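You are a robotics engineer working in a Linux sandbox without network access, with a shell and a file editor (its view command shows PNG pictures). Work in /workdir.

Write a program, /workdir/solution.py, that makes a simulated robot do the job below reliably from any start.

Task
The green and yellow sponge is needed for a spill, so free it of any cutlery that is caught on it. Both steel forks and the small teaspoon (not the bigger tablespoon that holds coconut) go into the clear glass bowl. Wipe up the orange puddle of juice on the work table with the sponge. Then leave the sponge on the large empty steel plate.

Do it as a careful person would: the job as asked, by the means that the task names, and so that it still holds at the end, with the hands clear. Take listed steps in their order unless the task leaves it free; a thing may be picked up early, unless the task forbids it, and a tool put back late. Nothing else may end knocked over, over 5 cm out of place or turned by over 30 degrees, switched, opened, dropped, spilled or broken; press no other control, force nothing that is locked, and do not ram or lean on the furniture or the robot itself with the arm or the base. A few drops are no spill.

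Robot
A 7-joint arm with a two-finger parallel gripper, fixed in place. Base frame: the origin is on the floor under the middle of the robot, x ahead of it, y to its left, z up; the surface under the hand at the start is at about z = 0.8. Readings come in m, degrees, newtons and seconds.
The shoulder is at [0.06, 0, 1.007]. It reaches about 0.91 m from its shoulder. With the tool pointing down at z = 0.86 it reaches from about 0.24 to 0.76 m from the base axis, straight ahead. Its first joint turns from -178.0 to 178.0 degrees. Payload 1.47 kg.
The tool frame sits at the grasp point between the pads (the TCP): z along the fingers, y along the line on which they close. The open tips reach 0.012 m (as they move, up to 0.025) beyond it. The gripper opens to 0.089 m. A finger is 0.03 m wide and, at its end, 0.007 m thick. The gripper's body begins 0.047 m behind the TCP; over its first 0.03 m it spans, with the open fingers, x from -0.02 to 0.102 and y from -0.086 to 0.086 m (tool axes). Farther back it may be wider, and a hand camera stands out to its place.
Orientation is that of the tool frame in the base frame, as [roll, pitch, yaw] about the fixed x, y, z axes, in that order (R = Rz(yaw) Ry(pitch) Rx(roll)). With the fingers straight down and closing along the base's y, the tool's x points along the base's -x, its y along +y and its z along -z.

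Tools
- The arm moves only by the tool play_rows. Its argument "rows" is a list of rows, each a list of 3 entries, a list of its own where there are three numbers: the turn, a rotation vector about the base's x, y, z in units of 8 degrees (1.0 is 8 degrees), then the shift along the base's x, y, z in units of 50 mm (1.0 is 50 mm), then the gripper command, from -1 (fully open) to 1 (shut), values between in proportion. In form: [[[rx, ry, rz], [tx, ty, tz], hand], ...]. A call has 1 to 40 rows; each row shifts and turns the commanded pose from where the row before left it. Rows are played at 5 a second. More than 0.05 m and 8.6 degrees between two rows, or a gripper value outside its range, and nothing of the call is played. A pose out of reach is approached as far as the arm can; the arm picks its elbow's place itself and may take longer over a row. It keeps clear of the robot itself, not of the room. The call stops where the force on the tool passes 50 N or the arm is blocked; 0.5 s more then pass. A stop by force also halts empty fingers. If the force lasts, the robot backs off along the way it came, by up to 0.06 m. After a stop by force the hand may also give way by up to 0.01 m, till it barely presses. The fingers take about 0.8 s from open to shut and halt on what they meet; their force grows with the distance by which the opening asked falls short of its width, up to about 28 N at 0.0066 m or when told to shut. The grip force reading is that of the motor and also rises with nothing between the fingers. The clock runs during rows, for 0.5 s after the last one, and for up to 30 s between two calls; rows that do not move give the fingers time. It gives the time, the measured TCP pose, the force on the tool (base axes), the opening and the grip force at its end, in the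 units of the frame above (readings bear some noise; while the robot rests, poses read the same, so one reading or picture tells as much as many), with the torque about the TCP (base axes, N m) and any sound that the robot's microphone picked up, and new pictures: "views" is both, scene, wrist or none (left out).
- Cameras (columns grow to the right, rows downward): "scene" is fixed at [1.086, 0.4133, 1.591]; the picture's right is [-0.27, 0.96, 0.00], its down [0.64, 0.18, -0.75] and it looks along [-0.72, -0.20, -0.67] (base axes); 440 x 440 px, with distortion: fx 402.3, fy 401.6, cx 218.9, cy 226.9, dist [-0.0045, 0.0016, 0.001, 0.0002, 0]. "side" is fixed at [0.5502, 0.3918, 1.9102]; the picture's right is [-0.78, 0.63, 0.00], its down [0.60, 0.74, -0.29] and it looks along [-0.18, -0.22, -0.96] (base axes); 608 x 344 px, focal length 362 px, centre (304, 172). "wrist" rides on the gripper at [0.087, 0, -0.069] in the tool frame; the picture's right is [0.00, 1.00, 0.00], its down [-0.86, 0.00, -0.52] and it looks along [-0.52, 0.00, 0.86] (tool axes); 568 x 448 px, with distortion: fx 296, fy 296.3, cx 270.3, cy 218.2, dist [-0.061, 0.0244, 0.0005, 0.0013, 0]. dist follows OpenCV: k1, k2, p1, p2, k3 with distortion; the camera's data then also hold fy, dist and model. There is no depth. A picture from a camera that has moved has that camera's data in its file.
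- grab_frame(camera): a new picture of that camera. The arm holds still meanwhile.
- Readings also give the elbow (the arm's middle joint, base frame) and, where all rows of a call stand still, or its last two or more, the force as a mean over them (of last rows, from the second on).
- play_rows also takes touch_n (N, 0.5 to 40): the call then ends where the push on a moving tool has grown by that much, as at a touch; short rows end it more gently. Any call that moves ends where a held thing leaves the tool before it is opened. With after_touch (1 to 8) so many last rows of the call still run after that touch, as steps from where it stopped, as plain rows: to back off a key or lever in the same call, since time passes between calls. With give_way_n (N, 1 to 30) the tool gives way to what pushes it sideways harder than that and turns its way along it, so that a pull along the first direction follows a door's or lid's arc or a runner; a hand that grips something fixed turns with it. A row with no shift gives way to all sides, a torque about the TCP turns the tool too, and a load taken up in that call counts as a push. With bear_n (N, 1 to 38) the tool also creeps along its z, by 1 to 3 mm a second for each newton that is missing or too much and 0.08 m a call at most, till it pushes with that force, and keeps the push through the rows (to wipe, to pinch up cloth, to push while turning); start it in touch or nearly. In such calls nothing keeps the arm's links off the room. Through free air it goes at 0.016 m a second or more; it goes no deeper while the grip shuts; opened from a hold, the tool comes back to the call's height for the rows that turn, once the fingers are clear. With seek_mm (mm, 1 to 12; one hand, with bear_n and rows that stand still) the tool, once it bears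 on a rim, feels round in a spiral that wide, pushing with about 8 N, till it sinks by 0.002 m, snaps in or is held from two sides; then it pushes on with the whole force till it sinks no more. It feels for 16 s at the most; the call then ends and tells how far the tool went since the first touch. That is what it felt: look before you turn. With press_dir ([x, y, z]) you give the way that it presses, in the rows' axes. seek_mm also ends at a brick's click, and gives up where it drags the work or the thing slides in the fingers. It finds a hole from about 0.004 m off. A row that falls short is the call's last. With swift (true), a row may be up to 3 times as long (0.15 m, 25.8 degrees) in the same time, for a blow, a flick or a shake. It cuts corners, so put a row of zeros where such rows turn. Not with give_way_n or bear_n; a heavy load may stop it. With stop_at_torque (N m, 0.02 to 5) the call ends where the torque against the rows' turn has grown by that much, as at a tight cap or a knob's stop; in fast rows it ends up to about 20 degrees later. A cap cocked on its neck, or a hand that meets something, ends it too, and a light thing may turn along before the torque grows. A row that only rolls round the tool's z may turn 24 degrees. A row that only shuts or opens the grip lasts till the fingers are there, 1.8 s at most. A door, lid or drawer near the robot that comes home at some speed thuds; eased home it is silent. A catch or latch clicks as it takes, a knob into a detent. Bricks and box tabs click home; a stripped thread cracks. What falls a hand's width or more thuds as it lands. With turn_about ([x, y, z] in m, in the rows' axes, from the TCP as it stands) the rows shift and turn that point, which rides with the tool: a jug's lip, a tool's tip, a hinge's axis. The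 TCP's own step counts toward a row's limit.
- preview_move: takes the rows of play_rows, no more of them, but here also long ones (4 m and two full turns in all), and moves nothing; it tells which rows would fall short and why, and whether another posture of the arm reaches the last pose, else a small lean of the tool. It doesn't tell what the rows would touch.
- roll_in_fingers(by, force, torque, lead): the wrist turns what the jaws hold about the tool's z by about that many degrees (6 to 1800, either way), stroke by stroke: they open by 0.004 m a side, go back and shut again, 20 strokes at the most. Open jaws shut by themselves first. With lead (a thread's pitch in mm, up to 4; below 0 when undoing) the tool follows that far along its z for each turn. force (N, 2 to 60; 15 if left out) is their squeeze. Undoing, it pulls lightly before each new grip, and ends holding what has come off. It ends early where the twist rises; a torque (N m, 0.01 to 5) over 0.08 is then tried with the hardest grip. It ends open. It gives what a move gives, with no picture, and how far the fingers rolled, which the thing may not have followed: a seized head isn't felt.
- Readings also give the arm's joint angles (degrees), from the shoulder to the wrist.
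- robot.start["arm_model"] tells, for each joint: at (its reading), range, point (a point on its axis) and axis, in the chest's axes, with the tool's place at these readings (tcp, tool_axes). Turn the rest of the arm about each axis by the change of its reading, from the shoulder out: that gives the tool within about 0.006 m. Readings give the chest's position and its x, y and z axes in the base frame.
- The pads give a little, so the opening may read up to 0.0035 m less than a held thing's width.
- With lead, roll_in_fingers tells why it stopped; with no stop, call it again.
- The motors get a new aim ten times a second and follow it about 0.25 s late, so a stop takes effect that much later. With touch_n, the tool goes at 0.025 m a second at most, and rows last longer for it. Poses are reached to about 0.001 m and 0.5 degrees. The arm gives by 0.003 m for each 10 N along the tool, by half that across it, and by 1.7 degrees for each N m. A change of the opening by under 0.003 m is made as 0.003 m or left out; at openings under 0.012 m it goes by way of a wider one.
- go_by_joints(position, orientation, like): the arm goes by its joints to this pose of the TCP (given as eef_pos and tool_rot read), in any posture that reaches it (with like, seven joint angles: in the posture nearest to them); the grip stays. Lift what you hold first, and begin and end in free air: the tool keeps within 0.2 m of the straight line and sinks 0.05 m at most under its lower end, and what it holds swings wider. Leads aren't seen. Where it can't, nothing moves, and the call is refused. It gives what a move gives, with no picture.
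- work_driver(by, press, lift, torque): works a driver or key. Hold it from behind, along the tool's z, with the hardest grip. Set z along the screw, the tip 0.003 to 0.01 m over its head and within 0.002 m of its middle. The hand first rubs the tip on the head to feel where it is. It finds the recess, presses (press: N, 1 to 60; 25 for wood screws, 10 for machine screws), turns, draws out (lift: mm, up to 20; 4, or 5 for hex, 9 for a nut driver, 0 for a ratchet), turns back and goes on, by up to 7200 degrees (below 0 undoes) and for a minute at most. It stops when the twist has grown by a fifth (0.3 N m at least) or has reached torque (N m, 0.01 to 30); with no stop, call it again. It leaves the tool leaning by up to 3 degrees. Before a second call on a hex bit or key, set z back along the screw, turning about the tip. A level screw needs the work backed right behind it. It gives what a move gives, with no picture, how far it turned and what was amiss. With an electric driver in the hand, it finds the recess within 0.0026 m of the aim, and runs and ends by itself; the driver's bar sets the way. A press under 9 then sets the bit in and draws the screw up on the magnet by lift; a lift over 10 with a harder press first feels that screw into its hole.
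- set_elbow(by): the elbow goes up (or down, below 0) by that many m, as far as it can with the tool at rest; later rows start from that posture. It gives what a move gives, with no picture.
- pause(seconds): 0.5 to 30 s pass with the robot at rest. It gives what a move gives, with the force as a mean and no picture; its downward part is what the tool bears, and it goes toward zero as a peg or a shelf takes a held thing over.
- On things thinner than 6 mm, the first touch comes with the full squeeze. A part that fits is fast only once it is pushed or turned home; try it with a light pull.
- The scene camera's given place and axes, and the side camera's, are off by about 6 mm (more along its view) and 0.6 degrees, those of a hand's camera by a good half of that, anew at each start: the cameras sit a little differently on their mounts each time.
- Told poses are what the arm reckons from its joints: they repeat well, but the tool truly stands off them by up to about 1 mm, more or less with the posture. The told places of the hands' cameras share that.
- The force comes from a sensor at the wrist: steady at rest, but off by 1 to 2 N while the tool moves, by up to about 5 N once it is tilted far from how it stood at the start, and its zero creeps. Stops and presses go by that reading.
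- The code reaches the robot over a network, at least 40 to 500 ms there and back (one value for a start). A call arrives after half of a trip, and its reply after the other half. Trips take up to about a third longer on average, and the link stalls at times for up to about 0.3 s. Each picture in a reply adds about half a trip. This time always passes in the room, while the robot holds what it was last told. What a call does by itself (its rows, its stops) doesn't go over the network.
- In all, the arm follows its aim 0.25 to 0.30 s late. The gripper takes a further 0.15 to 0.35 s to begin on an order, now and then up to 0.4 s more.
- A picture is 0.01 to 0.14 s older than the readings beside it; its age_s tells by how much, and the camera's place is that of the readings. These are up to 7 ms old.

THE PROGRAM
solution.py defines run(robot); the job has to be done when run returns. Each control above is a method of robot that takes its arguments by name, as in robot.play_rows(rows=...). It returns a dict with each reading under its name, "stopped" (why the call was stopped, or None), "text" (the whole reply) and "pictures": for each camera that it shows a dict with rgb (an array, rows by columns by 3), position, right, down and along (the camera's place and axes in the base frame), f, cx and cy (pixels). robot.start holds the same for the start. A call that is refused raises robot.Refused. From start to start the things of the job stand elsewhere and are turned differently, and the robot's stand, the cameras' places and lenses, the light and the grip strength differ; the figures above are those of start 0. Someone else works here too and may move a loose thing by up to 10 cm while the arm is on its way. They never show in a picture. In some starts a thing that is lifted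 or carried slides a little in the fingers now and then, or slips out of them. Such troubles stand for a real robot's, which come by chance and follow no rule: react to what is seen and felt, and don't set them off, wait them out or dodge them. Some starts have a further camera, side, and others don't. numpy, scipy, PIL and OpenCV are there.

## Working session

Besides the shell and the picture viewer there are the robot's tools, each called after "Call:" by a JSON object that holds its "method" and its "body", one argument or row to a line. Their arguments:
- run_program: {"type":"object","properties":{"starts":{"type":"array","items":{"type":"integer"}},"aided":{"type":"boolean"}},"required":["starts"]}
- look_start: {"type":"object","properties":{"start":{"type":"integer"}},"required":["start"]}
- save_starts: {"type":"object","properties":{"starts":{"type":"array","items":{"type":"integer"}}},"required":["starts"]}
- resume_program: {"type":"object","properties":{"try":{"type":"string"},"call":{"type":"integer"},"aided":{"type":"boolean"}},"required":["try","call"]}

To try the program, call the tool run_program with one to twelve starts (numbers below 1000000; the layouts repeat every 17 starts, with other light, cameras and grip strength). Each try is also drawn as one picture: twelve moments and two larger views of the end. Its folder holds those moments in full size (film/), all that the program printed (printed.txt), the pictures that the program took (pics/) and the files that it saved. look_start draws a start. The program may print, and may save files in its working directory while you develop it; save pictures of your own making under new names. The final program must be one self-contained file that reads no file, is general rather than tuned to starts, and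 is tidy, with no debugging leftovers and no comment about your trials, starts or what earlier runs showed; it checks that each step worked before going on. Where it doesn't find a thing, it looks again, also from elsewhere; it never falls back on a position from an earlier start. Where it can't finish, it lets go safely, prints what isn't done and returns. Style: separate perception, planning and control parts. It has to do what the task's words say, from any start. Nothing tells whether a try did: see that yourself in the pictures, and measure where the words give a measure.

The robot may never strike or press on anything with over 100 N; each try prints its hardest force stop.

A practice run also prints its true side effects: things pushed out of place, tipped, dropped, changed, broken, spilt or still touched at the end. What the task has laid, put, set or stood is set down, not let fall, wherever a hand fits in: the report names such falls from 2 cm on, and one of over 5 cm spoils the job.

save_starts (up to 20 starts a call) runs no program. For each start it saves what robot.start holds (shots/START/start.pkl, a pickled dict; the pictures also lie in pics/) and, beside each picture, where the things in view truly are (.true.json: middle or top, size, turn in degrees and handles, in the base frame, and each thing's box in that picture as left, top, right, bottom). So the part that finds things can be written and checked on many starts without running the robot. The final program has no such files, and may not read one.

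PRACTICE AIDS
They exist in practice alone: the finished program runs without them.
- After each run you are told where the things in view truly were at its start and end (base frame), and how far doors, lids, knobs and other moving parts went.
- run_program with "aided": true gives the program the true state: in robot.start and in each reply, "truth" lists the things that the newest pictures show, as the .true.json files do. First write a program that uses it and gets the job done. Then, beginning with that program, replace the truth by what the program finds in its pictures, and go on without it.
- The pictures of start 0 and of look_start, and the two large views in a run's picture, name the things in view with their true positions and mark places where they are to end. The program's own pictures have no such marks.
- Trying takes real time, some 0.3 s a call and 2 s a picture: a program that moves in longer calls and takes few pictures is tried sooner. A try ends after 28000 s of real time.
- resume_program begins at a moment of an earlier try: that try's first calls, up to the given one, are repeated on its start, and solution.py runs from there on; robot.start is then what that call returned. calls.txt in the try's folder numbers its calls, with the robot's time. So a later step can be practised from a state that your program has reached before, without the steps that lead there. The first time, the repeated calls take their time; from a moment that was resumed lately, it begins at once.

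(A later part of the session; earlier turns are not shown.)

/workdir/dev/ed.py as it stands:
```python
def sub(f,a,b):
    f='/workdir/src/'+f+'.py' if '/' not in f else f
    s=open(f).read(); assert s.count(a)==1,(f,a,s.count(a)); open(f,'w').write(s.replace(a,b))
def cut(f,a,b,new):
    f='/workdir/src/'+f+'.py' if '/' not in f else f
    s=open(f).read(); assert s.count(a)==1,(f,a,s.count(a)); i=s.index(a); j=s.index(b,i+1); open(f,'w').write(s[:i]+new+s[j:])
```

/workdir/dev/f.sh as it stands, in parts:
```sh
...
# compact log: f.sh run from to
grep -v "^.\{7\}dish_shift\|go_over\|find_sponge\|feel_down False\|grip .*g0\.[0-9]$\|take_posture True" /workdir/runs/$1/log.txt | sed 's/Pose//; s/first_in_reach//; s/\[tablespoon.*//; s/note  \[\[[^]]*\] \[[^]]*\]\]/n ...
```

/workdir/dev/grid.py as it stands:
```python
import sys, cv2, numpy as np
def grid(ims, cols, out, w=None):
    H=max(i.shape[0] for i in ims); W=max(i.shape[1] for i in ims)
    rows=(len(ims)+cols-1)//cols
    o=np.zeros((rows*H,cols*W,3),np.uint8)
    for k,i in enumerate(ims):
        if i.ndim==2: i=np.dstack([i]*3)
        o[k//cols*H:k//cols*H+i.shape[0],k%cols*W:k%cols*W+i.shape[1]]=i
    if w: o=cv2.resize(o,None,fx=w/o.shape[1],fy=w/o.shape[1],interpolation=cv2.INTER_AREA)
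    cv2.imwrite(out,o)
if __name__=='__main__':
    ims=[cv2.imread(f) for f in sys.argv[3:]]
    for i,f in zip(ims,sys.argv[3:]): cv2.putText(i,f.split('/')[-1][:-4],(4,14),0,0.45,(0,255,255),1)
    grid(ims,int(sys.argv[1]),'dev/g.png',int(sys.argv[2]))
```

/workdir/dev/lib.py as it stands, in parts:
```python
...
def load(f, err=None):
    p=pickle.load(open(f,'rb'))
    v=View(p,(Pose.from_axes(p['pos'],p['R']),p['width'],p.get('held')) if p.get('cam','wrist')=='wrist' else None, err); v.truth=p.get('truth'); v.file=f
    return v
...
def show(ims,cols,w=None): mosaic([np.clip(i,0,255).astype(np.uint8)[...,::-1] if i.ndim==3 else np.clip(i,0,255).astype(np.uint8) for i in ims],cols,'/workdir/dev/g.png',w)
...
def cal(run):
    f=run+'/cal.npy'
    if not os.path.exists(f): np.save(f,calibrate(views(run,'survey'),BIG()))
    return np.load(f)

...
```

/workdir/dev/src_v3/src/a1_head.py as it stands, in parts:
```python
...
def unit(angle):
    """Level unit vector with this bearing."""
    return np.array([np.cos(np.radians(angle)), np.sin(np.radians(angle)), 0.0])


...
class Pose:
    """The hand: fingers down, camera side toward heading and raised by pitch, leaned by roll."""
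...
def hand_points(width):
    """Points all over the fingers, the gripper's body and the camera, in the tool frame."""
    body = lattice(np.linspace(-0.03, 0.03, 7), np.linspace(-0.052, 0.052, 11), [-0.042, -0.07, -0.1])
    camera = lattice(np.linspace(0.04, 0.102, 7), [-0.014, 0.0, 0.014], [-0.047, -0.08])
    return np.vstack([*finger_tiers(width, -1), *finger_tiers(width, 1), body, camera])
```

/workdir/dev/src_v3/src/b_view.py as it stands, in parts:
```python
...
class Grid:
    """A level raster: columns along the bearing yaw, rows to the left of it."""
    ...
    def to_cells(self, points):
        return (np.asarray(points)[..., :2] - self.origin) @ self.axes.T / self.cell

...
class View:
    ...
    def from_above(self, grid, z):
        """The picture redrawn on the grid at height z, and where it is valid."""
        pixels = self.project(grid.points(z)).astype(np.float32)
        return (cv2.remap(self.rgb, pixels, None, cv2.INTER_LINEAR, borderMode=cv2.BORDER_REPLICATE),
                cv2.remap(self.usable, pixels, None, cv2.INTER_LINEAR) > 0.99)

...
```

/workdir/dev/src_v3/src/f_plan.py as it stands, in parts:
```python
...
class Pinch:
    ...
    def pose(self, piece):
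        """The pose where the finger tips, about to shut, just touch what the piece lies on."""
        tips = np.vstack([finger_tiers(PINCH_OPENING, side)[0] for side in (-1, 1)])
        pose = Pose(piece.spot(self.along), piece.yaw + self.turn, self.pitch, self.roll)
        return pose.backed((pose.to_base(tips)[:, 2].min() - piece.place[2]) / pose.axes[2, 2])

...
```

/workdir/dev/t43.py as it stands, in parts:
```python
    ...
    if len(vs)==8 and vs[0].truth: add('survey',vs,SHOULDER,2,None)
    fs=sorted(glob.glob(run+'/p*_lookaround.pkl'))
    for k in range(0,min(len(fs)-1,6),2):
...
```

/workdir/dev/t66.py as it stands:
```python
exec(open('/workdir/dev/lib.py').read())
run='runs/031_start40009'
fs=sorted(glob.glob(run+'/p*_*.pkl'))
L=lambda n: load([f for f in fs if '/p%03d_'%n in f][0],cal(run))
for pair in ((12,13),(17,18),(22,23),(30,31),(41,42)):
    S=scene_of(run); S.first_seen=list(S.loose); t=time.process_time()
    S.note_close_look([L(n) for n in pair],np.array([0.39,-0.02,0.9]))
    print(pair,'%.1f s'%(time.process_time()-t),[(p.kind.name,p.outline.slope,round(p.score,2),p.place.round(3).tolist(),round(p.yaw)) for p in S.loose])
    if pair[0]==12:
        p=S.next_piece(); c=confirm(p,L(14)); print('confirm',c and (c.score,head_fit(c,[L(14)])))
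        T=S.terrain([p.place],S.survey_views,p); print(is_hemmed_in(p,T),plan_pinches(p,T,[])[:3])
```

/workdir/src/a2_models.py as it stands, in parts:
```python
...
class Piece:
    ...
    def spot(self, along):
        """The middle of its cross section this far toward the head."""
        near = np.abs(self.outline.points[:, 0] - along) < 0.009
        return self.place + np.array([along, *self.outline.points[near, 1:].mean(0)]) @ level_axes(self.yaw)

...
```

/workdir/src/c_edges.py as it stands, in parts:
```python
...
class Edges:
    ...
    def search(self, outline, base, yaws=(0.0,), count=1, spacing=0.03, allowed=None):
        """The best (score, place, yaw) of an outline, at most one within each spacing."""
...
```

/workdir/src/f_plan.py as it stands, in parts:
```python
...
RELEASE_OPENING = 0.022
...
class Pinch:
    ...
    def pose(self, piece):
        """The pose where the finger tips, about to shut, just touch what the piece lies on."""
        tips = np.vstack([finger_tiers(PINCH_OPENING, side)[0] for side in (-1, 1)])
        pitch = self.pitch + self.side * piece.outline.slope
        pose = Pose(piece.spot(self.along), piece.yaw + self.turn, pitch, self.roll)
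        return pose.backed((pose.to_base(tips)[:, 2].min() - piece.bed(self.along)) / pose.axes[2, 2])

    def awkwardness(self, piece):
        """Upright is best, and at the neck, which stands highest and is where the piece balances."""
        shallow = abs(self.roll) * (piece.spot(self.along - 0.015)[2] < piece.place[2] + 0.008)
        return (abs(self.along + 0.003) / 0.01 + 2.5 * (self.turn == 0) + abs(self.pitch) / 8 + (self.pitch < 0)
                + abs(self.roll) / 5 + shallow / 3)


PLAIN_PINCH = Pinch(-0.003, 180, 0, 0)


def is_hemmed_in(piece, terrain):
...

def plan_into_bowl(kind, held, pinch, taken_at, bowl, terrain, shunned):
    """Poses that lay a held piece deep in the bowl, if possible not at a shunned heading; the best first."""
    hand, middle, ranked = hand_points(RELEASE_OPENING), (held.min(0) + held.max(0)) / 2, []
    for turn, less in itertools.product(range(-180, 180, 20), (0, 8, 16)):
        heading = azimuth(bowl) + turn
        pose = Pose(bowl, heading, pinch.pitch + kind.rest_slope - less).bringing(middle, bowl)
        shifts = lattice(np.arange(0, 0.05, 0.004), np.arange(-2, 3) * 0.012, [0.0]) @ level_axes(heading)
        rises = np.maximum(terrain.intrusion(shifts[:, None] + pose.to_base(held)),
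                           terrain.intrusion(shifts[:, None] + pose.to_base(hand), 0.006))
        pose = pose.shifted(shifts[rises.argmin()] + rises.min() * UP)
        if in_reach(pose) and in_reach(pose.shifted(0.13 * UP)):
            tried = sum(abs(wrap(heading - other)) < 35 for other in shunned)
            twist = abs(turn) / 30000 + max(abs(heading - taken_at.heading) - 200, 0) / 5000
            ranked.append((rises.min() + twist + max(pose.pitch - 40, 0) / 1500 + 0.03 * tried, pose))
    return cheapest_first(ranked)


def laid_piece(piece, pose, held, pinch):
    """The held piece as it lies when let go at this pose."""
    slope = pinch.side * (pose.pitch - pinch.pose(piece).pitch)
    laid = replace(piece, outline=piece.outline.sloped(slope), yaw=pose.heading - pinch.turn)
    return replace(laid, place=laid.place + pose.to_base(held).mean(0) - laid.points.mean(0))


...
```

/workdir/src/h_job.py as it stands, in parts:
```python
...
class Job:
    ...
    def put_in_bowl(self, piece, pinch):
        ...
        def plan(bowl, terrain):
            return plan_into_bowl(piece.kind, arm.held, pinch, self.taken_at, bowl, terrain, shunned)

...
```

Call:
{"method": "run_program", "body": {
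  "starts": [41001,41002,41003,41004,41005,41006,41007,41008]
}}

```text
start 41001: the program ran to its end; ended at 454 s after 179 calls; force stops 0; side effects: sponge was laid on the spill, not wiped over it; picture: runs/032_start41001/film.png
truly, at the start (base frame, m): fork middle [0.393, -0.023, 0.838], turned -90.0 degrees; glass mixing bowl middle [0.309, -0.444, 0.844], turned -128.0 degrees; teaspoon middle [0.355, -0.026, 0.838], turned -90.0 degrees; fork middle [0.502, 0.027, 0.811], turned 83.0 degrees; sponge middle [0.37, -0.02, 0.816]; draining plate middle [0.57, 0.25, 0.809], turned -90.0 degrees; pulse button middle [0.74, 0.231, 0.874], slid to -0.0 (shut 0.0, open 0.004); kitchen scale tare button middle [0.517, 0.455, 0.819], slid to -0.0 (shut 0.0, open 0.002); speed dial middle [0.735, 0.285, 0.868], turned to 0.0 degrees (shut 0.0, open 135.0)
truly, at the end (base frame, m): fork middle [0.328, -0.478, 0.858], turned 119.0 degrees; glass mixing bowl middle [0.309, -0.444, 0.844], turned -128.0 degrees; teaspoon middle [0.288, -0.43, 0.837], turned 5.0 degrees; fork middle [0.502, 0.027, 0.811], turned 83.0 degrees; sponge middle [0.364, -0.019, 0.816]; draining plate middle [0.57, 0.25, 0.809], turned -90.0 degrees
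truly, parts that move: pulse button slides from 0 (shut) to 4 (open) mm: -0 at the start, -0 to -0 on the way, -0 at the end; kitchen scale tare button slides from 0 (shut) to 2 (open) mm: -0 at the start, -0 to -0 on the way, -0 at the end; speed dial turns from 0 (shut) to 135 (open) degrees: 0 at the start, 0 to 0 on the way, 0 at the end; drive coupler turns from 0 (shut) to 360 (open) degrees: -0 at the start, -0 to -0 on the way, -0 at the end; lid latch slides from 0 (shut) to 9 (open) mm: 0 at the start, 0 to 0 on the way, 0 at the end; jar spindle turns from 0 (shut) to 360 (open) degrees: -0 at the start, -0 to -0 on the way, -0 at the end
setback t=97 pic11: what the hand held has slipped out
setback t=254 pic24: what the hand held has slipped out
setback t=342 pic31: what the hand held has slipped out
two done

start 41002: the program ran to its end; ended at 453 s after 177 calls; force stops 0; side effects: sponge was laid on the spill, not wiped over it; picture: runs/032_start41002/film.png
truly, at the start (base frame, m): fork middle [0.329, 0.297, 0.838], turned -45.0 degrees; glass mixing bowl middle [0.509, 0.013, 0.844], turned 40.0 degrees; teaspoon middle [0.304, 0.268, 0.838], turned -45.0 degrees; fork middle [0.429, 0.33, 0.811], turned 111.0 degrees; sponge middle [0.311, 0.283, 0.816]; draining plate middle [0.246, 0.59, 0.809], turned -150.0 degrees
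truly, at the end (base frame, m): fork middle [0.548, 0.016, 0.859], turned -178.0 degrees; glass mixing bowl middle [0.509, 0.013, 0.844], turned 40.0 degrees; teaspoon middle [0.48, 0.014, 0.837], turned -43.0 degrees; fork middle [0.429, 0.33, 0.811], turned 111.0 degrees; sponge middle [0.288, 0.315, 0.816]; draining plate middle [0.246, 0.59, 0.809], turned -150.0 degrees
truly, parts that move: lid latch slides from 0 (shut) to 9 (open) mm: 0 at the start, 0 to 0 on the way, 0 at the end; jar spindle turns from 0 (shut) to 360 (open) degrees: -0 at the start, -0 to -0 on the way, -0 at the end; pulse button slides from 0 (shut) to 4 (open) mm: -0 at the start, -0 to -0 on the way, -0 at the end; speed dial turns from 0 (shut) to 135 (open) degrees: 0 at the start, 0 to 0 on the way, 0 at the end; drive coupler turns from 0 (shut) to 360 (open) degrees: -0 at the start, -0 to -0 on the way, -0 at the end; kitchen scale tare button slides from 0 (shut) to 2 (open) mm: -0 at the start, -0 to -0 on the way, -0 at the end
setback t=88 pic11: what the hand held has slipped out
setback t=168 pic18: what the hand held has slipped out
setback t=238 pic23: room had to be made for taking the fork
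setback t=374 pic34: room had to be made for taking the teaspoon
two done

start 41003: the program ran to its end; ended at 566 s after 223 calls; force stops 0; side effects: sponge was laid on the spill, not wiped over it; picture: runs/032_start41003/film.png
truly, at the start (base frame, m): fork middle [0.293, 0.333, 0.838], turned -45.0 degrees; glass mixing bowl middle [0.617, 0.024, 0.844], turned 74.0 degrees; teaspoon middle [0.269, 0.303, 0.838], turned -45.0 degrees; fork middle [0.364, 0.47, 0.811], turned 62.0 degrees; sponge middle [0.276, 0.318, 0.816]; draining plate middle [0.184, 0.667, 0.809], turned 141.0 degrees; kitchen scale tare button middle [0.043, 0.758, 0.819], slid to -0.0 (shut 0.0, open 0.002)
truly, at the end (base frame, m): fork middle [0.655, 0.026, 0.858], turned 180.0 degrees; glass mixing bowl middle [0.617, 0.024, 0.844], turned 74.0 degrees; teaspoon middle [0.627, 0.041, 0.834], turned -131.0 degrees; fork middle [0.364, 0.47, 0.811], turned 62.0 degrees; sponge middle [0.27, 0.319, 0.816]; draining plate middle [0.184, 0.667, 0.809], turned 141.0 degrees; tablespoon middle [0.718, 0.231, 0.809], turned -56.0 degrees; coconut slice middle [0.684, 0.277, 0.811], turned -57.0 degrees; coconut slice middle [0.673, 0.28, 0.806], turned -56.0 degrees; coconut slice middle [0.692, 0.284, 0.808], turned -55.0 degrees
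truly, parts that move: kitchen scale tare button slides from 0 (shut) to 2 (open) mm: -0 at the start, -0 to -0 on the way, -0 at the end; speed dial turns from 0 (shut) to 135 (open) degrees: 0 at the start, 0 to 0 on the way, 0 at the end; lid latch slides from 0 (shut) to 9 (open) mm: 0 at the start, 0 to 0 on the way, 0 at the end; drive coupler turns from 0 (shut) to 360 (open) degrees: -0 at the start, -0 to -0 on the way, -0 at the end; pulse button slides from 0 (shut) to 4 (open) mm: -0 at the start, -0 to -0 on the way, -0 at the end; jar spindle turns from 0 (shut) to 360 (open) degrees: -0 at the start, -0 to -0 on the way, -0 at the end
setback t=92 pic11: what the hand held has slipped out
setback t=168 pic18: what the hand held has slipped out
setback t=244 pic25: the fingers missed the fork
setback t=246 pic25: the arm was stopped: stopped in row 3: the held thing left the tool; the command
setback t=400 pic38: what the hand held has slipped out
setback t=470 pic45: the fingers missed the teaspoon
setback t=471 pic45: the arm was stopped: stopped in row 3: the held thing left the tool; the command
two done

start 41004: the program ran to its end; ended at 356 s after 146 calls; force stops 0; side effects: sponge was laid on the spill, not wiped over it; picture: runs/032_start41004/film.png
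truly, at the start (base frame, m): fork middle [0.364, 0.262, 0.838], turned -45.0 degrees; glass mixing bowl middle [0.563, -0.045, 0.844], turned -107.0 degrees; teaspoon middle [0.34, 0.232, 0.838], turned -45.0 degrees; fork middle [0.403, 0.431, 0.811], turned -119.0 degrees; sponge middle [0.347, 0.247, 0.816]; draining plate middle [0.297, 0.58, 0.809], turned -45.0 degrees; kitchen scale tare button middle [0.114, 0.688, 0.819], slid to -0.0 (shut 0.0, open 0.002)
truly, at the end (base frame, m): fork middle [0.601, -0.048, 0.858], turned 175.0 degrees; glass mixing bowl middle [0.563, -0.045, 0.844], turned -107.0 degrees; teaspoon middle [0.576, -0.034, 0.834], turned -148.0 degrees; fork middle [0.403, 0.431, 0.811], turned -119.0 degrees; sponge middle [0.345, 0.251, 0.816]; draining plate middle [0.297, 0.58, 0.809], turned -45.0 degrees
truly, parts that move: kitchen scale tare button slides from 0 (shut) to 2 (open) mm: -0 at the start, -0 to -0 on the way, -0 at the end; pulse button slides from 0 (shut) to 4 (open) mm: -0 at the start, -0 to -0 on the way, -0 at the end; speed dial turns from 0 (shut) to 135 (open) degrees: 0 at the start, 0 to 0 on the way, 0 at the end; drive coupler turns from 0 (shut) to 360 (open) degrees: -0 at the start, -0 to -0 on the way, -0 at the end; lid latch slides from 0 (shut) to 9 (open) mm: 0 at the start, 0 to 0 on the way, 0 at the end; jar spindle turns from 0 (shut) to 360 (open) degrees: -0 at the start, -0 to -0 on the way, -0 at the end
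setback t=93 pic11: what the hand held has slipped out
setback t=255 pic26: what the hand held has slipped out
two done

start 41005: the program ran to its end; ended at 470 s after 187 calls; force stops 0; side effects: sponge was laid on the spill, not wiped over it; picture: runs/032_start41005/film.png
truly, at the start (base frame, m): fork middle [0.364, 0.333, 0.838], turned -45.0 degrees; glass mixing bowl middle [0.663, 0.007, 0.844], turned 34.0 degrees; teaspoon middle [0.34, 0.303, 0.838], turned -45.0 degrees; fork middle [0.593, 0.535, 0.811], turned -119.0 degrees; sponge middle [0.347, 0.318, 0.816]; draining plate middle [0.338, 0.564, 0.809], turned -126.0 degrees
truly, at the end (base frame, m): fork middle [0.682, 0.033, 0.864], turned -138.0 degrees; glass mixing bowl middle [0.663, 0.007, 0.844], turned 34.0 degrees; teaspoon middle [0.681, 0.013, 0.833], turned -168.0 degrees; fork middle [0.593, 0.535, 0.811], turned -119.0 degrees; sponge middle [0.326, 0.282, 0.816]; draining plate middle [0.338, 0.564, 0.809], turned -126.0 degrees; tablespoon middle [0.789, 0.23, 0.809], turned -56.0 degrees
truly, parts that move: kitchen scale tare button slides from 0 (shut) to 2 (open) mm: -0 at the start, -0 to -0 on the way, -0 at the end; lid latch slides from 0 (shut) to 9 (open) mm: 0 at the start, 0 to 0 on the way, 0 at the end; pulse button slides from 0 (shut) to 4 (open) mm: -0 at the start, -0 to -0 on the way, -0 at the end; speed dial turns from 0 (shut) to 135 (open) degrees: 0 at the start, 0 to 0 on the way, 0 at the end; jar spindle turns from 0 (shut) to 360 (open) degrees: -0 at the start, -0 to -0 on the way, -0 at the end
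setback t=94 pic11: what the hand held has slipped out
setback t=167 pic18: the fingers missed the fork
setback t=242 pic23: what the hand held has slipped out
setback t=374 pic36: room had to be made for taking the fork
two done

start 41006: the program ran to its end; ended at 409 s after 152 calls; force stops 0; side effects: sponge was laid on the spill, not wiped over it; picture: runs/032_start41006/film.png
truly, at the start (base frame, m): fork middle [0.329, 0.297, 0.838], turned -45.0 degrees; glass mixing bowl middle [0.565, -0.033, 0.844], turned -179.0 degrees; teaspoon middle [0.304, 0.268, 0.838], turned -45.0 degrees; fork middle [0.245, 0.345, 0.811], turned 47.0 degrees; sponge middle [0.311, 0.283, 0.816]; draining plate middle [0.288, 0.583, 0.809], turned -46.0 degrees; lid latch middle [0.578, 0.416, 0.904], slid to 0.0 (shut 0.0, open 0.009); grinder jar middle [0.629, 0.364, 0.856], turned -45.0 degrees; jar spindle middle [0.646, 0.348, 0.831], turned to -0.0 degrees (shut 0.0, open 360.0); coconut slice middle [0.709, 0.245, 0.806], turned -56.0 degrees; coconut slice middle [0.72, 0.241, 0.811], turned -57.0 degrees; coconut slice middle [0.728, 0.248, 0.808], turned -55.0 degrees; tablespoon middle [0.753, 0.195, 0.809], turned -56.0 degrees
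truly, at the end (base frame, m): fork middle [0.601, -0.021, 0.858], turned -163.0 degrees; glass mixing bowl middle [0.565, -0.034, 0.844], turned -179.0 degrees; teaspoon middle [0.546, -0.036, 0.836], turned 89.0 degrees; fork middle [0.245, 0.345, 0.811], turned 47.0 degrees; sponge middle [0.305, 0.29, 0.816]; draining plate middle [0.288, 0.583, 0.809], turned -46.0 degrees
truly, parts that move: lid latch slides from 0 (shut) to 9 (open) mm: 0 at the start, 0 to 0 on the way, 0 at the end; jar spindle turns from 0 (shut) to 360 (open) degrees: -0 at the start, -0 to -0 on the way, -0 at the end; speed dial turns from 0 (shut) to 135 (open) degrees: 0 at the start, 0 to 0 on the way, 0 at the end; drive coupler turns from 0 (shut) to 360 (open) degrees: -0 at the start, -0 to -0 on the way, -0 at the end; pulse button slides from 0 (shut) to 4 (open) mm: -0 at the start, -0 to -0 on the way, -0 at the end; kitchen scale tare button slides from 0 (shut) to 2 (open) mm: -0 at the start, -0 to -0 on the way, -0 at the end
setback t=108 pic11: what the hand held has slipped out
setback t=290 pic26: what the hand held has slipped out
two done

start 41007: the program ran to its end; ended at 451 s after 174 calls; force stops 0; side effects: sponge was laid on the spill, not wiped over it; picture: runs/032_start41007/film.png
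truly, at the start (base frame, m): fork middle [0.364, 0.333, 0.838], turned -45.0 degrees; glass mixing bowl middle [0.606, 0.179, 0.844], turned 46.0 degrees; teaspoon middle [0.34, 0.303, 0.838], turned -45.0 degrees; fork middle [0.456, 0.261, 0.811], turned 46.0 degrees; sponge middle [0.347, 0.318, 0.816]; draining plate middle [0.297, 0.651, 0.809], turned -45.0 degrees
truly, at the end (base frame, m): fork middle [0.616, 0.219, 0.859], turned -95.0 degrees; glass mixing bowl middle [0.606, 0.179, 0.844], turned 46.0 degrees; teaspoon middle [0.591, 0.2, 0.839], turned -104.0 degrees; fork middle [0.64, 0.15, 0.863], turned 161.0 degrees; sponge middle [0.358, 0.344, 0.816]; draining plate middle [0.297, 0.651, 0.809], turned -45.0 degrees; tablespoon middle [0.789, 0.23, 0.809], turned -56.0 degrees; coconut slice middle [0.744, 0.28, 0.806], turned -56.0 degrees; coconut slice middle [0.755, 0.276, 0.811], turned -57.0 degrees; coconut slice middle [0.763, 0.283, 0.808], turned -56.0 degrees; jar spindle middle [0.681, 0.383, 0.831], turned to -0.0 degrees (shut 0.0, open 360.0); grinder jar middle [0.665, 0.399, 0.856], turned -45.0 degrees; lid latch middle [0.614, 0.451, 0.904], slid to 0.0 (shut 0.0, open 0.009); dough ball middle [0.93, -0.004, 0.816]; measuring cup middle [0.969, 0.163, 0.817], turned -53.0 degrees
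truly, parts that move: kitchen scale tare button slides from 0 (shut) to 2 (open) mm: -0 at the start, -0 to -0 on the way, -0 at the end; pulse button slides from 0 (shut) to 4 (open) mm: -0 at the start, -0 to -0 on the way, -0 at the end; speed dial turns from 0 (shut) to 135 (open) degrees: 0 at the start, 0 to 0 on the way, 0 at the end; lid latch slides from 0 (shut) to 9 (open) mm: 0 at the start, 0 to 0 on the way, 0 at the end; drive coupler turns from 0 (shut) to 360 (open) degrees: -0 at the start, -0 to -0 on the way, -0 at the end; jar spindle turns from 0 (shut) to 360 (open) degrees: -0 at the start, -0 to -0 on the way, -0 at the end
setback t=96 pic11: what the hand held has slipped out
setback t=356 pic34: room had to be made for taking the teaspoon
None

start 41008: the program ran to its end; ended at 350 s after 138 calls; force stops 0; side effects: sponge was laid on the spill, not wiped over it; picture: runs/032_start41008/film.png
truly, at the start (base frame, m): fork middle [0.364, 0.262, 0.838], turned -45.0 degrees; glass mixing bowl middle [0.636, 0.042, 0.844], turned -52.0 degrees; teaspoon middle [0.34, 0.232, 0.838], turned -45.0 degrees; fork middle [0.448, 0.16, 0.811], turned 85.0 degrees; sponge middle [0.347, 0.247, 0.816]; draining plate middle [0.297, 0.58, 0.809], turned -45.0 degrees; lid latch middle [0.614, 0.38, 0.904], slid to 0.0 (shut 0.0, open 0.009)
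truly, at the end (base frame, m): fork middle [0.669, 0.033, 0.862], turned 164.0 degrees; glass mixing bowl middle [0.636, 0.042, 0.844], turned -52.0 degrees; teaspoon middle [0.658, 0.039, 0.835], turned -159.0 degrees; fork middle [0.448, 0.155, 0.811], turned 85.0 degrees; sponge middle [0.35, 0.25, 0.816]; draining plate middle [0.297, 0.58, 0.809], turned -45.0 degrees; coconut slice middle [0.744, 0.209, 0.806], turned -56.0 degrees; coconut slice middle [0.755, 0.206, 0.811], turned -57.0 degrees; lid latch middle [0.614, 0.38, 0.904], slid to 0.0 (shut 0.0, open 0.009); tablespoon middle [0.789, 0.16, 0.809], turned -56.0 degrees; coconut slice middle [0.763, 0.213, 0.808], turned -56.0 degrees; grinder jar middle [0.665, 0.328, 0.856], turned -45.0 degrees; jar spindle middle [0.681, 0.312, 0.831], turned to -0.0 degrees (shut 0.0, open 360.0)
truly, parts that move: lid latch slides from 0 (shut) to 9 (open) mm: 0 at the start, 0 to 0 on the way, 0 at the end; kitchen scale tare button slides from 0 (shut) to 2 (open) mm: -0 at the start, -0 to -0 on the way, -0 at the end; pulse button slides from 0 (shut) to 4 (open) mm: -0 at the start, -0 to -0 on the way, -0 at the end; speed dial turns from 0 (shut) to 135 (open) degrees: 0 at the start, 0 to 0 on the way, 0 at the end; drive coupler turns from 0 (shut) to 360 (open) degrees: -0 at the start, -0 to -0 on the way, -0 at the end; jar spindle turns from 0 (shut) to 360 (open) degrees: -0 at the start, -0 to -0 on the way, -0 at the end
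setback t=98 pic11: what the hand held has slipped out
setback t=180 pic16: what the hand held has slipped out
two done
```

```bash
cd /workdir; for r in 41003 41005 41007; do echo == $r; grep -E "note |SETBACK|first_in_reach Pinch|follow |grip .*g2[0-9]|DEV|pickup|find_in_bowl" runs/032_start$r/log.txt | sed -E 's/\[\[[0-9. ,-]*\] \[[0-9. ,-]*\]\]//; s/\[tablespoon.*//; s/s0 d0.00//g; s/ F\[[^]]*\]//' | cut -c1-230; done
```

```text
== 41003
  24.7 note   [fork(0.73 [0.296, 0.331, 0.828] -44 o-1) fork(0.67 [0.365, 0.472, 0.8] 62 o-1) teaspoon(0.69 [0.271, 0.303, 0.828] -44 o-1)] 
  58.6    pic 9 pickup 
  58.6 first_in_reach Pinch(along=-0.003, turn=180, pitch=0, roll=0) 
  68.9    pic 10 follow 
  68.9 follow fork(0.61 [0.293, 0.332, 0.828] -44 o0) 
  74.6    pic 11 follow 
  74.6 follow fork(0.58 [0.292, 0.334, 0.828] -44 o0) 
  83.9 grip  Pose([0.29, 0.336, 0.857] h136 p0 r0) w0.0086 g21.7
  91.2 DEV SLIP Pose([0.262, 0.328, 0.907] h156 p-2 r0)
  92.2 SETBACK what the hand held has slipped out Pose([0.262, 0.328, 0.907] h156 p-2 r0) w0.0000 g16.8
 109.7 note   [fork(0.67 [0.365, 0.472, 0.8] 62 o-1) fork(0.63 [0.274, 0.33, 0.828] -26 o-1) teaspoon(0.51 [0.283, 0.312, 0.828] -44 o-1)] 
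 138.0    pic 14 pickup 
 143.0    pic 15 pickup 
 144.7    pic 16 pickup 
 144.7 first_in_reach Pinch(along=-0.016, turn=180, pitch=0, roll=0) 
 153.2    pic 17 follow 
 153.2 follow fork(0.70 [0.272, 0.33, 0.828] -26 o0) 
 159.0    pic 18 follow 
 159.0 follow fork(0.68 [0.272, 0.33, 0.828] -26 o0) 
 167.4 grip  Pose([0.257, 0.336, 0.862] h154 p-0 r-0) w0.0074 g22.0
 168.4 SETBACK what the hand held has slipped out Pose([0.257, 0.336, 0.882] h154 p-0 r-0) w0.0000 g17.5
 186.7 note   [fork(0.67 [0.365, 0.472, 0.8] 62 o-1) fork(0.65 [0.274, 0.33, 0.828] -28 o-1) teaspoon(0.61 [0.285, 0.314, 0.828] -50 o-1)] 
 215.2    pic 21 pickup 
 220.3    pic 22 pickup 
 222.2    pic 23 pickup 
 222.2 first_in_reach Pinch(along=-0.003, turn=180, pitch=0, roll=0) 
 230.7    pic 24 follow 
 230.7 follow fork(0.64 [0.272, 0.331, 0.828] -28 o0) 
 236.3    pic 25 follow 
 236.3 follow fork(0.56 [0.274, 0.331, 0.828] -28 o0) 
 244.4 SETBACK the fingers missed the fork Pose([0.271, 0.333, 0.864] h151 p-0 r0) w0.0000 g16.1
 245.5 SETBACK the arm was stopped: stopped in row 3: the held thing left the tool; the commanded pose is now the measured one Pose([0.272, 0.333, 0.887] h151 p-0 r0) w0.0000 g17.4
 263.6 note   [fork(0.67 [0.365, 0.472, 0.8] 62 o-1) fork(0.72 [0.279, 0.333, 0.828] -26 o-1) teaspoon(0.54 [0.291, 0.319, 0.828] -52 o-1)] 
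 294.0    pic 28 pickup 
 299.4    pic 29 pickup 
 301.9    pic 30 pickup 
 301.9 first_in_reach Pinch(along=-0.003, turn=180, pitch=-22, roll=-17) 
 311.0    pic 31 follow 
 311.0 follow fork(0.67 [0.276, 0.335, 0.828] -26 o0) 
 317.5    pic 32 follow 
 317.5 follow fork(0.41 [0.272, 0.337, 0.828] -26 o0) 
 355.3 find_in_bowl fork(0.42 [0.656, 0.025, 0.852] 179 o-1)s30 d0.00 
 370.6    pic 36 pickup 
 370.6 first_in_reach Pinch(along=-0.003, turn=180, pitch=0, roll=0) 
 377.2    pic 37 follow 
 377.2 follow teaspoon(0.83 [0.29, 0.318, 0.828] -56 o0) 
 382.8    pic 38 follow 
 382.8 follow teaspoon(0.68 [0.292, 0.316, 0.828] -55 o0) 
 391.9 grip  Pose([0.29, 0.319, 0.857] h125 p-0 r-0) w0.0066 g21.8
 398.9 DEV SLIP Pose([0.282, 0.293, 0.908] h137 p-5 r-0)
 399.9 SETBACK what the hand held has slipped out Pose([0.282, 0.293, 0.908] h137 p-5 r-0) w0.0000 g17.3
 417.3 note   [fork(0.67 [0.365, 0.472, 0.8] 62 o-1) teaspoon(0.95 [0.299, 0.284, 0.8] -46 o-1)s28 d0.08] 
 436.2    pic 41 pickup 
 441.7    pic 42 pickup 
 443.9    pic 43 pickup 
 443.9 first_in_reach Pinch(along=-0.016, turn=180, pitch=0, roll=0) 
 451.6    pic 44 follow 
 451.6 follow teaspoon(0.99 [0.297, 0.286, 0.8] -48 o-1)s28 d0.08 
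 459.2    pic 45 follow 
 459.2 follow teaspoon(0.82 [0.299, 0.284, 0.8] -47 o-1)s28 d0.08 
 469.5 SETBACK the fingers missed the teaspoon Pose([0.294, 0.29, 0.86] h133 p27 r0) w0.0000 g16.0
 470.6 SETBACK the arm was stopped: stopped in row 3: the held thing left the tool; the commanded pose is now the measured one Pose([0.302, 0.281, 0.882] h133 p27 r0) w0.0000 g18.2
 488.6 note   [fork(0.67 [0.365, 0.472, 0.8] 62 o-1) teaspoon(0.97 [0.301, 0.284, 0.8] -45 o-1)s22 d0.08] 
 504.2    pic 48 pickup 
 509.3    pic 49 pickup 
 511.1    pic 50 pickup 
 511.1 first_in_reach Pinch(along=-0.003, turn=180, pitch=32, roll=17) 
 522.6    pic 51 follow 
 522.6 follow teaspoon(0.83 [0.296, 0.287, 0.8] -46 o-1)s22 d0.08 
 529.1    pic 52 follow 
 529.1 follow teaspoon(0.82 [0.301, 0.283, 0.8] -46 o-1)s22 d0.08 
 539.9 grip  Pose([0.318, 0.273, 0.845] h133 p54 r17) w0.0062 g21.6
 565.7 find_in_bowl teaspoon(0.55 [0.627, 0.039, 0.826] -132 o-1)s13 d0.00 
== 41005
  27.3 note   [fork(0.64 [0.365, 0.33, 0.828] -45 o-1) teaspoon(0.75 [0.34, 0.304, 0.828] -44 o-1) fork(0.60 [0.595, 0.535, 0.8] -119 o-1)] 
  61.3    pic 9 pickup 
  61.3 first_in_reach Pinch(along=-0.003, turn=180, pitch=0, roll=0) 
  72.5    pic 10 follow 
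  72.5 follow fork(0.70 [0.366, 0.331, 0.828] -45 o0) 
  77.7    pic 11 follow 
  77.7 follow fork(0.53 [0.365, 0.333, 0.828] -44 o0) 
  86.0 grip  Pose([0.363, 0.336, 0.858] h136 p0 r-0) w0.0084 g27.8
  92.6 DEV SLIP Pose([0.376, 0.307, 0.926] h137 p13 r-0)
  93.5 SETBACK what the hand held has slipped out Pose([0.376, 0.307, 0.926] h137 p13 r-0) w0.0000 g22.6
 110.4 note   [fork(0.60 [0.595, 0.535, 0.8] -119 o-1) teaspoon(0.99 [0.34, 0.304, 0.828] -44 o-1) fork(0.74 [0.383, 0.311, 0.8] -42 o-1)s18 d0.08] 
 139.8    pic 14 pickup 
 142.2    pic 15 pickup 
 144.0    pic 16 pickup 
 144.0 first_in_reach Pinch(along=-0.003, turn=180, pitch=0, roll=17) 
 152.2    pic 17 follow 
 152.2 follow fork(0.56 [0.381, 0.311, 0.8] -40 o-1)s18 d0.08 
 158.3    pic 18 follow 
 158.3 follow fork(0.39 [0.384, 0.31, 0.8] -39 o-1)s18 d0.08 
 166.8 grip  Pose([0.393, 0.312, 0.855] h141 p18 r17) w0.0000 g22.4
 166.8 SETBACK the fingers missed the fork Pose([0.393, 0.312, 0.855] h141 p18 r17) w0.0000 g22.4
 184.6 note   [fork(0.60 [0.595, 0.535, 0.8] -119 o-1) teaspoon(0.97 [0.339, 0.304, 0.828] -44 o-1) fork(0.73 [0.386, 0.313, 0.8] -48 o-1)s8 d0.08] 
 211.8    pic 21 pickup 
 211.8 first_in_reach Pinch(along=-0.003, turn=180, pitch=0, roll=0) 
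 220.3    pic 22 follow 
 220.3 follow teaspoon(0.96 [0.342, 0.303, 0.828] -44 o0) 
 225.4    pic 23 follow 
 225.4 follow teaspoon(0.61 [0.346, 0.301, 0.828] -41 o0) 
 233.7 grip  Pose([0.344, 0.302, 0.858] h139 p-0 r-0) w0.0065 g26.8
 240.8 DEV SLIP Pose([0.336, 0.335, 0.91] h112 p-5 r-0)
 241.6 SETBACK what the hand held has slipped out Pose([0.336, 0.335, 0.91] h112 p-5 r-0) w0.0000 g22.5
 257.9 note   [fork(0.60 [0.595, 0.535, 0.8] -119 o-1) teaspoon(0.86 [0.301, 0.328, 0.8] -106 o-1)s25 d0.08 fork(0.54 [0.392, 0.319, 0.8] -54 o-1)] 
 288.9    pic 26 pickup 
 292.3    pic 27 pickup 
 293.7    pic 28 pickup 
 293.7 first_in_reach Pinch(along=-0.03, turn=180, pitch=0, roll=0) 
 298.9    pic 29 follow 
 298.9 follow teaspoon(0.97 [0.302, 0.328, 0.8] -106 o-1)s25 d0.08 
 305.1    pic 30 follow 
 305.1 follow teaspoon(0.65 [0.301, 0.327, 0.8] -106 o-1)s25 d0.08 
 315.4 grip  Pose([0.308, 0.35, 0.858] h74 p25 r0) w0.0084 g27.7
 343.6 find_in_bowl teaspoon(0.73 [0.671, 0.002, 0.826] -175 o-1)s22 d0.00 
 352.0    pic 34 pickup 
 355.0    pic 35 pickup 
 356.3    pic 36 pickup 
 358.8 grip  Pose([0.402, 0.325, 1.036] h43 p31 r-0) w0.0000 g23.1
 374.1 SETBACK room had to be made for taking the fork Pose([0.356, 0.324, 0.843] h126 p0 r0) w0.0000 g22.7
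 390.9 note   [fork(0.60 [0.595, 0.535, 0.8] -119 o-1) fork(0.77 [0.367, 0.303, 0.8] -14 o-1)s22 d0.08] 
 418.1    pic 39 pickup 
 420.8    pic 40 pickup 
 422.3    pic 41 pickup 
 422.3 first_in_reach Pinch(along=-0.03, turn=180, pitch=0, roll=0) 
 430.2    pic 42 follow 
 430.2 follow fork(0.68 [0.364, 0.305, 0.8] -14 o-1)s22 d0.08 
 436.2    pic 43 follow 
 436.2 follow fork(0.52 [0.364, 0.306, 0.8] -14 o-1)s22 d0.08 
 445.8 grip  Pose([0.341, 0.312, 0.86] h166 p23 r0) w0.0100 g28.0
 469.6 find_in_bowl fork(0.48 [0.683, 0.032, 0.852] -138 o-1)s30 d0.00 
== 41007
  27.8 note   [teaspoon(0.74 [0.339, 0.306, 0.828] -44 o-1) fork(0.60 [0.365, 0.333, 0.828] -45 o-1) fork(0.53 [0.457, 0.263, 0.8] 46 o-1)] 
  61.2    pic 9 pickup 
  61.2 first_in_reach Pinch(along=-0.003, turn=180, pitch=0, roll=0) 
  71.8    pic 10 follow 
  71.8 follow fork(0.67 [0.363, 0.332, 0.828] -44 o0) 
  78.1    pic 11 follow 
  78.1 follow fork(0.58 [0.363, 0.332, 0.828] -44 o0) 
  87.4 grip  Pose([0.361, 0.334, 0.857] h136 p-0 r-0) w0.0084 g27.7
  95.4 DEV SLIP Pose([0.363, 0.31, 0.898] h102 p-6 r0)
  96.4 SETBACK what the hand held has slipped out Pose([0.363, 0.31, 0.898] h102 p-6 r0) w0.0000 g22.4
 113.3 note   [fork(0.59 [0.456, 0.262, 0.8] 47 o-1) fork(0.66 [0.37, 0.272, 0.8] -78 o-1)s22 d0.08] 
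 147.1    pic 14 pickup 
 150.0    pic 15 pickup 
 152.4    pic 16 pickup 
 152.4 first_in_reach Pinch(along=-0.03, turn=180, pitch=0, roll=0) 
 159.9    pic 17 follow 
 159.9 follow fork(0.85 [0.37, 0.276, 0.8] -79 o-1)s22 d0.08 
 167.2    pic 18 follow 
 167.2 follow fork(0.64 [0.369, 0.277, 0.8] -78 o-1)s22 d0.08 
 218.7 find_in_bowl fork(0.54 [0.622, 0.227, 0.852] -82 o-1)s26 d0.13 
 232.9    pic 24 pickup 
 232.9 first_in_reach Pinch(along=-0.016, turn=180, pitch=0, roll=0) 
 248.1    pic 25 follow 
 248.1 follow fork(0.59 [0.458, 0.261, 0.8] 47 o0) 
 254.0    pic 26 follow 
 254.0 follow fork(0.59 [0.458, 0.261, 0.8] 47 o0) 
 263.6 grip  Pose([0.448, 0.249, 0.826] h-133 p-0 r-0) w0.0088 g27.8
 287.3 find_in_bowl fork(0.36 [0.641, 0.151, 0.852] 163 o-1)s30 d0.00 
 312.2 note   [teaspoon(0.76 [0.334, 0.272, 0.8] -31 o-1)] 
 328.3    pic 32 pickup 
 333.3    pic 33 pickup 
 335.8    pic 34 pickup 
 338.4 grip  Pose([0.33, 0.287, 1.036] h47 p31 r-0) w0.0000 g21.2
 356.3 SETBACK room had to be made for taking the teaspoon Pose([0.338, 0.301, 0.842] h-30 p0 r0) w0.0000 g21.9
 369.5 note   [teaspoon(0.62 [0.335, 0.272, 0.8] -32 o-1)] 
 386.6    pic 37 pickup 
 386.6 first_in_reach Pinch(along=-0.003, turn=180, pitch=0, roll=0) 
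 394.2    pic 38 follow 
 394.2 follow teaspoon(0.71 [0.334, 0.272, 0.8] -30 o0) 
 399.9    pic 39 follow 
 399.9 follow teaspoon(0.66 [0.335, 0.271, 0.8] -29 o0) 
 409.3 grip  Pose([0.332, 0.272, 0.826] h151 p-0 r0) w0.0068 g27.1
 433.9 find_in_bowl None 
 450.8 find_in_bowl None 
 450.8 find_in_bowl None 
 450.8 note   [] 
```

```bash
cd /workdir; cat > dev/t68.py <<'E'
exec(open('/workdir/dev/lib.py').read())
import re
ims=[]
for run in sorted(glob.glob(sys.argv[1])):
    L=open(run+'/log.txt').read().split('\n'); 
    for i,l in enumerate(L):
        if 'DEV SLIP' in l:
            P=np.array(eval(re.search(r'\[.*?\]',l).group(0)))
            n=[int(x.split()[2]) for x in L[i:] if 'pic' in x and 'lookaround' in x][0]
            note=[x for x in L[i:] if ' note ' in x][0]
            v=load(glob.glob(run+'/p%03d_*.pkl'%n)[0],cal(run))
            g=Grid(P,(0.3,0.3),0.001); im=v.from_above(g,0.82)[0]*1.3
            for m in re.finditer(r'(fork|teaspoon)\(([\d.]+) (\[.*?\]) (-?\d+) o(-?\d+)\)s(-?\d+)',note):
                p=np.array(eval(m.group(3))); y=float(m.group(4)); l_=0.09 if m.group(1)=='fork' else 0.065
                a,b=g.to_cells(np.array([p-l_*unit(y),p+l_*unit(y)])).astype(int)
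                cv2.line(im,tuple(a),tuple(b),(255,0,0),1); cv2.putText(im,'%s s%s o%s'%(m.group(2),m.group(6),m.group(5)),tuple(np.clip(b,10,200)),0,0.45,(255,255,0),1)
            cv2.putText(im,run[-5:]+' p%d'%n,(3,15),0,0.5,(0,255,255),1); ims.append(im)
show(ims,6,1800)
E
python3 dev/t68.py 'runs/032_*'
```

```text
(no output)
```

View /workdir/dev/g.png

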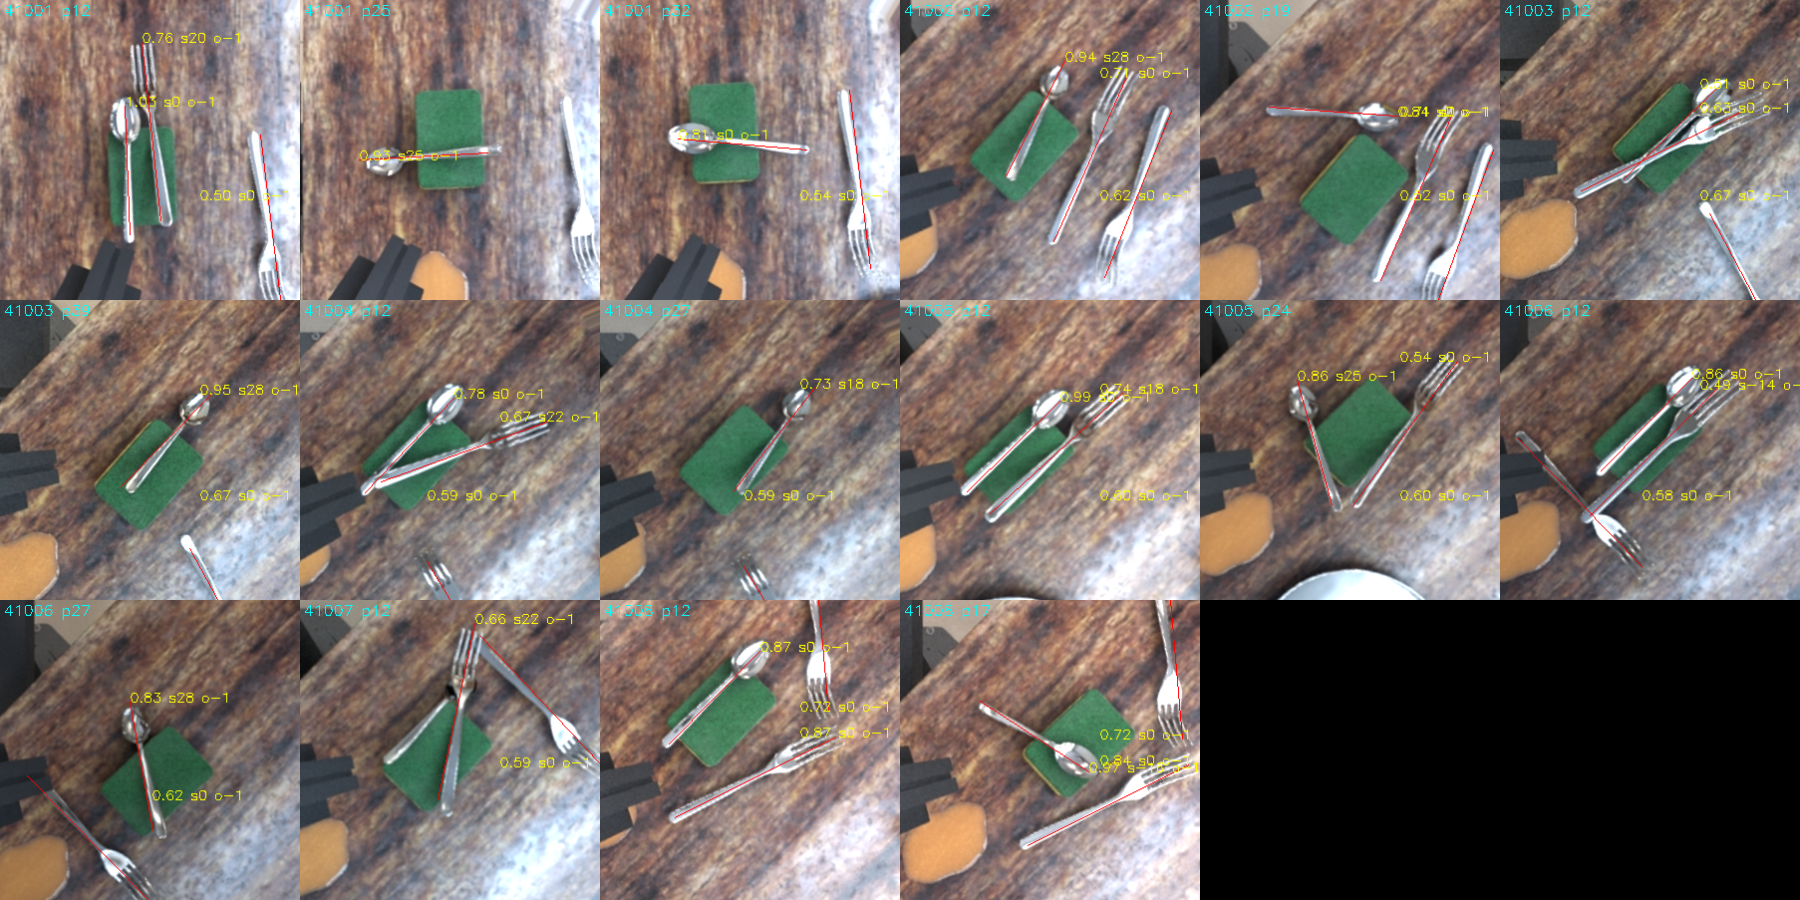

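```bash
cd /workdir; cat > /tmp/e.py <<'E'
exec(open('/workdir/dev/ed.py').read())
sub('f_plan','''        pitch = self.pitch + self.side * piece.outline.slope
        pose = Pose(piece.spot(self.along), piece.yaw + self.turn, pitch, self.roll)
''','''        pose = Pose(piece.spot(self.along), piece.yaw + self.turn, self.pitch, self.roll)
''')
cut('f_plan','    def awkwardness','\n\nPLAIN_PINCH','''    def awkwardness(self, piece):
        """Upright is best, and at the neck, where the piece balances; if it is propped, toward its raised end."""
        slope = piece.outline.slope
        shallow = abs(self.roll) * (piece.spot(self.along - 0.015)[2] < piece.place[2] + 0.008)
        return (abs(self.along + 0.003 + 0.0015 * slope) / 0.01 + (self.turn == 0) * (2.5 + slope / 7)
                + abs(self.pitch) / 8 + (self.pitch < 0) + abs(self.roll) / 5 + shallow / 3)
''')
sub('f_plan','def plan_into_bowl(kind, held, pinch, taken_at, bowl, terrain, shunned):','def plan_into_bowl(piece, pinch, held, taken_at, bowl, terrain, shunned):')
sub('f_plan','''    hand, middle, ranked = hand_points(RELEASE_OPENING), (held.min(0) + held.max(0)) / 2, []
''','''    hand, middle, ranked = hand_points(RELEASE_OPENING), (held.min(0) + held.max(0)) / 2, []
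    pitch = pinch.pitch + piece.kind.rest_slope - pinch.side * piece.outline.slope
''')
sub('f_plan','pinch.pitch + kind.rest_slope - less','pitch - less')
sub('f_plan','slope = pinch.side * (pose.pitch - pinch.pose(piece).pitch)','slope = pinch.side * (pose.pitch - pinch.pitch)')
sub('h_job','plan_into_bowl(piece.kind, arm.held, pinch, self.taken_at,','plan_into_bowl(piece, pinch, arm.held, self.taken_at,')
E
python3 /tmp/e.py; python3 dev/t66.py | head -3; grep -n "held thing left" -r runs/032_*/log.txt | cut -c1-200 | head -8; grep -n -B3 -A3 "^ *[0-9]* *8[34]\." runs/031_start40009/calls.txt | cut -c1-160
```

```text
(12, 13) 24.1 s [('fork', 0.0, 0.59, [0.695, -0.027, 0.8], 160), ('fork', 22.5, 0.7, [0.395, -0.048, 0.8], 302), ('teaspoon', 0.0, 0.66, [0.361, -0.027, 0.828], 264)]
confirm (0.6508339047431946, 0.3298931419849396)
True [Pinch(along=-0.045, turn=180, pitch=0, roll=17), Pinch(along=-0.045, turn=180, pitch=-12, roll=9), Pinch(along=-0.03, turn=180, pitch=12, roll=17)]
runs/032_start41003/log.txt:41: 168.4    held w 0.0074->0.0000 g17.5 Pose([0.257, 0.336, 0.862] h154 p-0 r-0) -> Pose([0.257, 0.336, 0.882] h154 p-0 r-0) stopped in row 3: the held thing left the tool
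runs/032_start41003/log.txt:64: 245.5 SETBACK the arm was stopped: stopped in row 3: the held thing left the tool; the commanded pose is now the measured one Pose([0.272, 0.333, 0.887] h151 p-0 r0) F[
runs/032_start41003/log.txt:133: 470.6 SETBACK the arm was stopped: stopped in row 3: the held thing left the tool; the commanded pose is now the measured one Pose([0.302, 0.281, 0.882] h133 p27 r0) F
32-32 80.4 s play_rows
33-33 81.2 s play_rows
34-34 82.8 s play_rows
35:35 84.1 s play_rows
36-36 85.7 s play_rows
37-37 87.1 s play_rows
38-38 93.6 s play_rows
```

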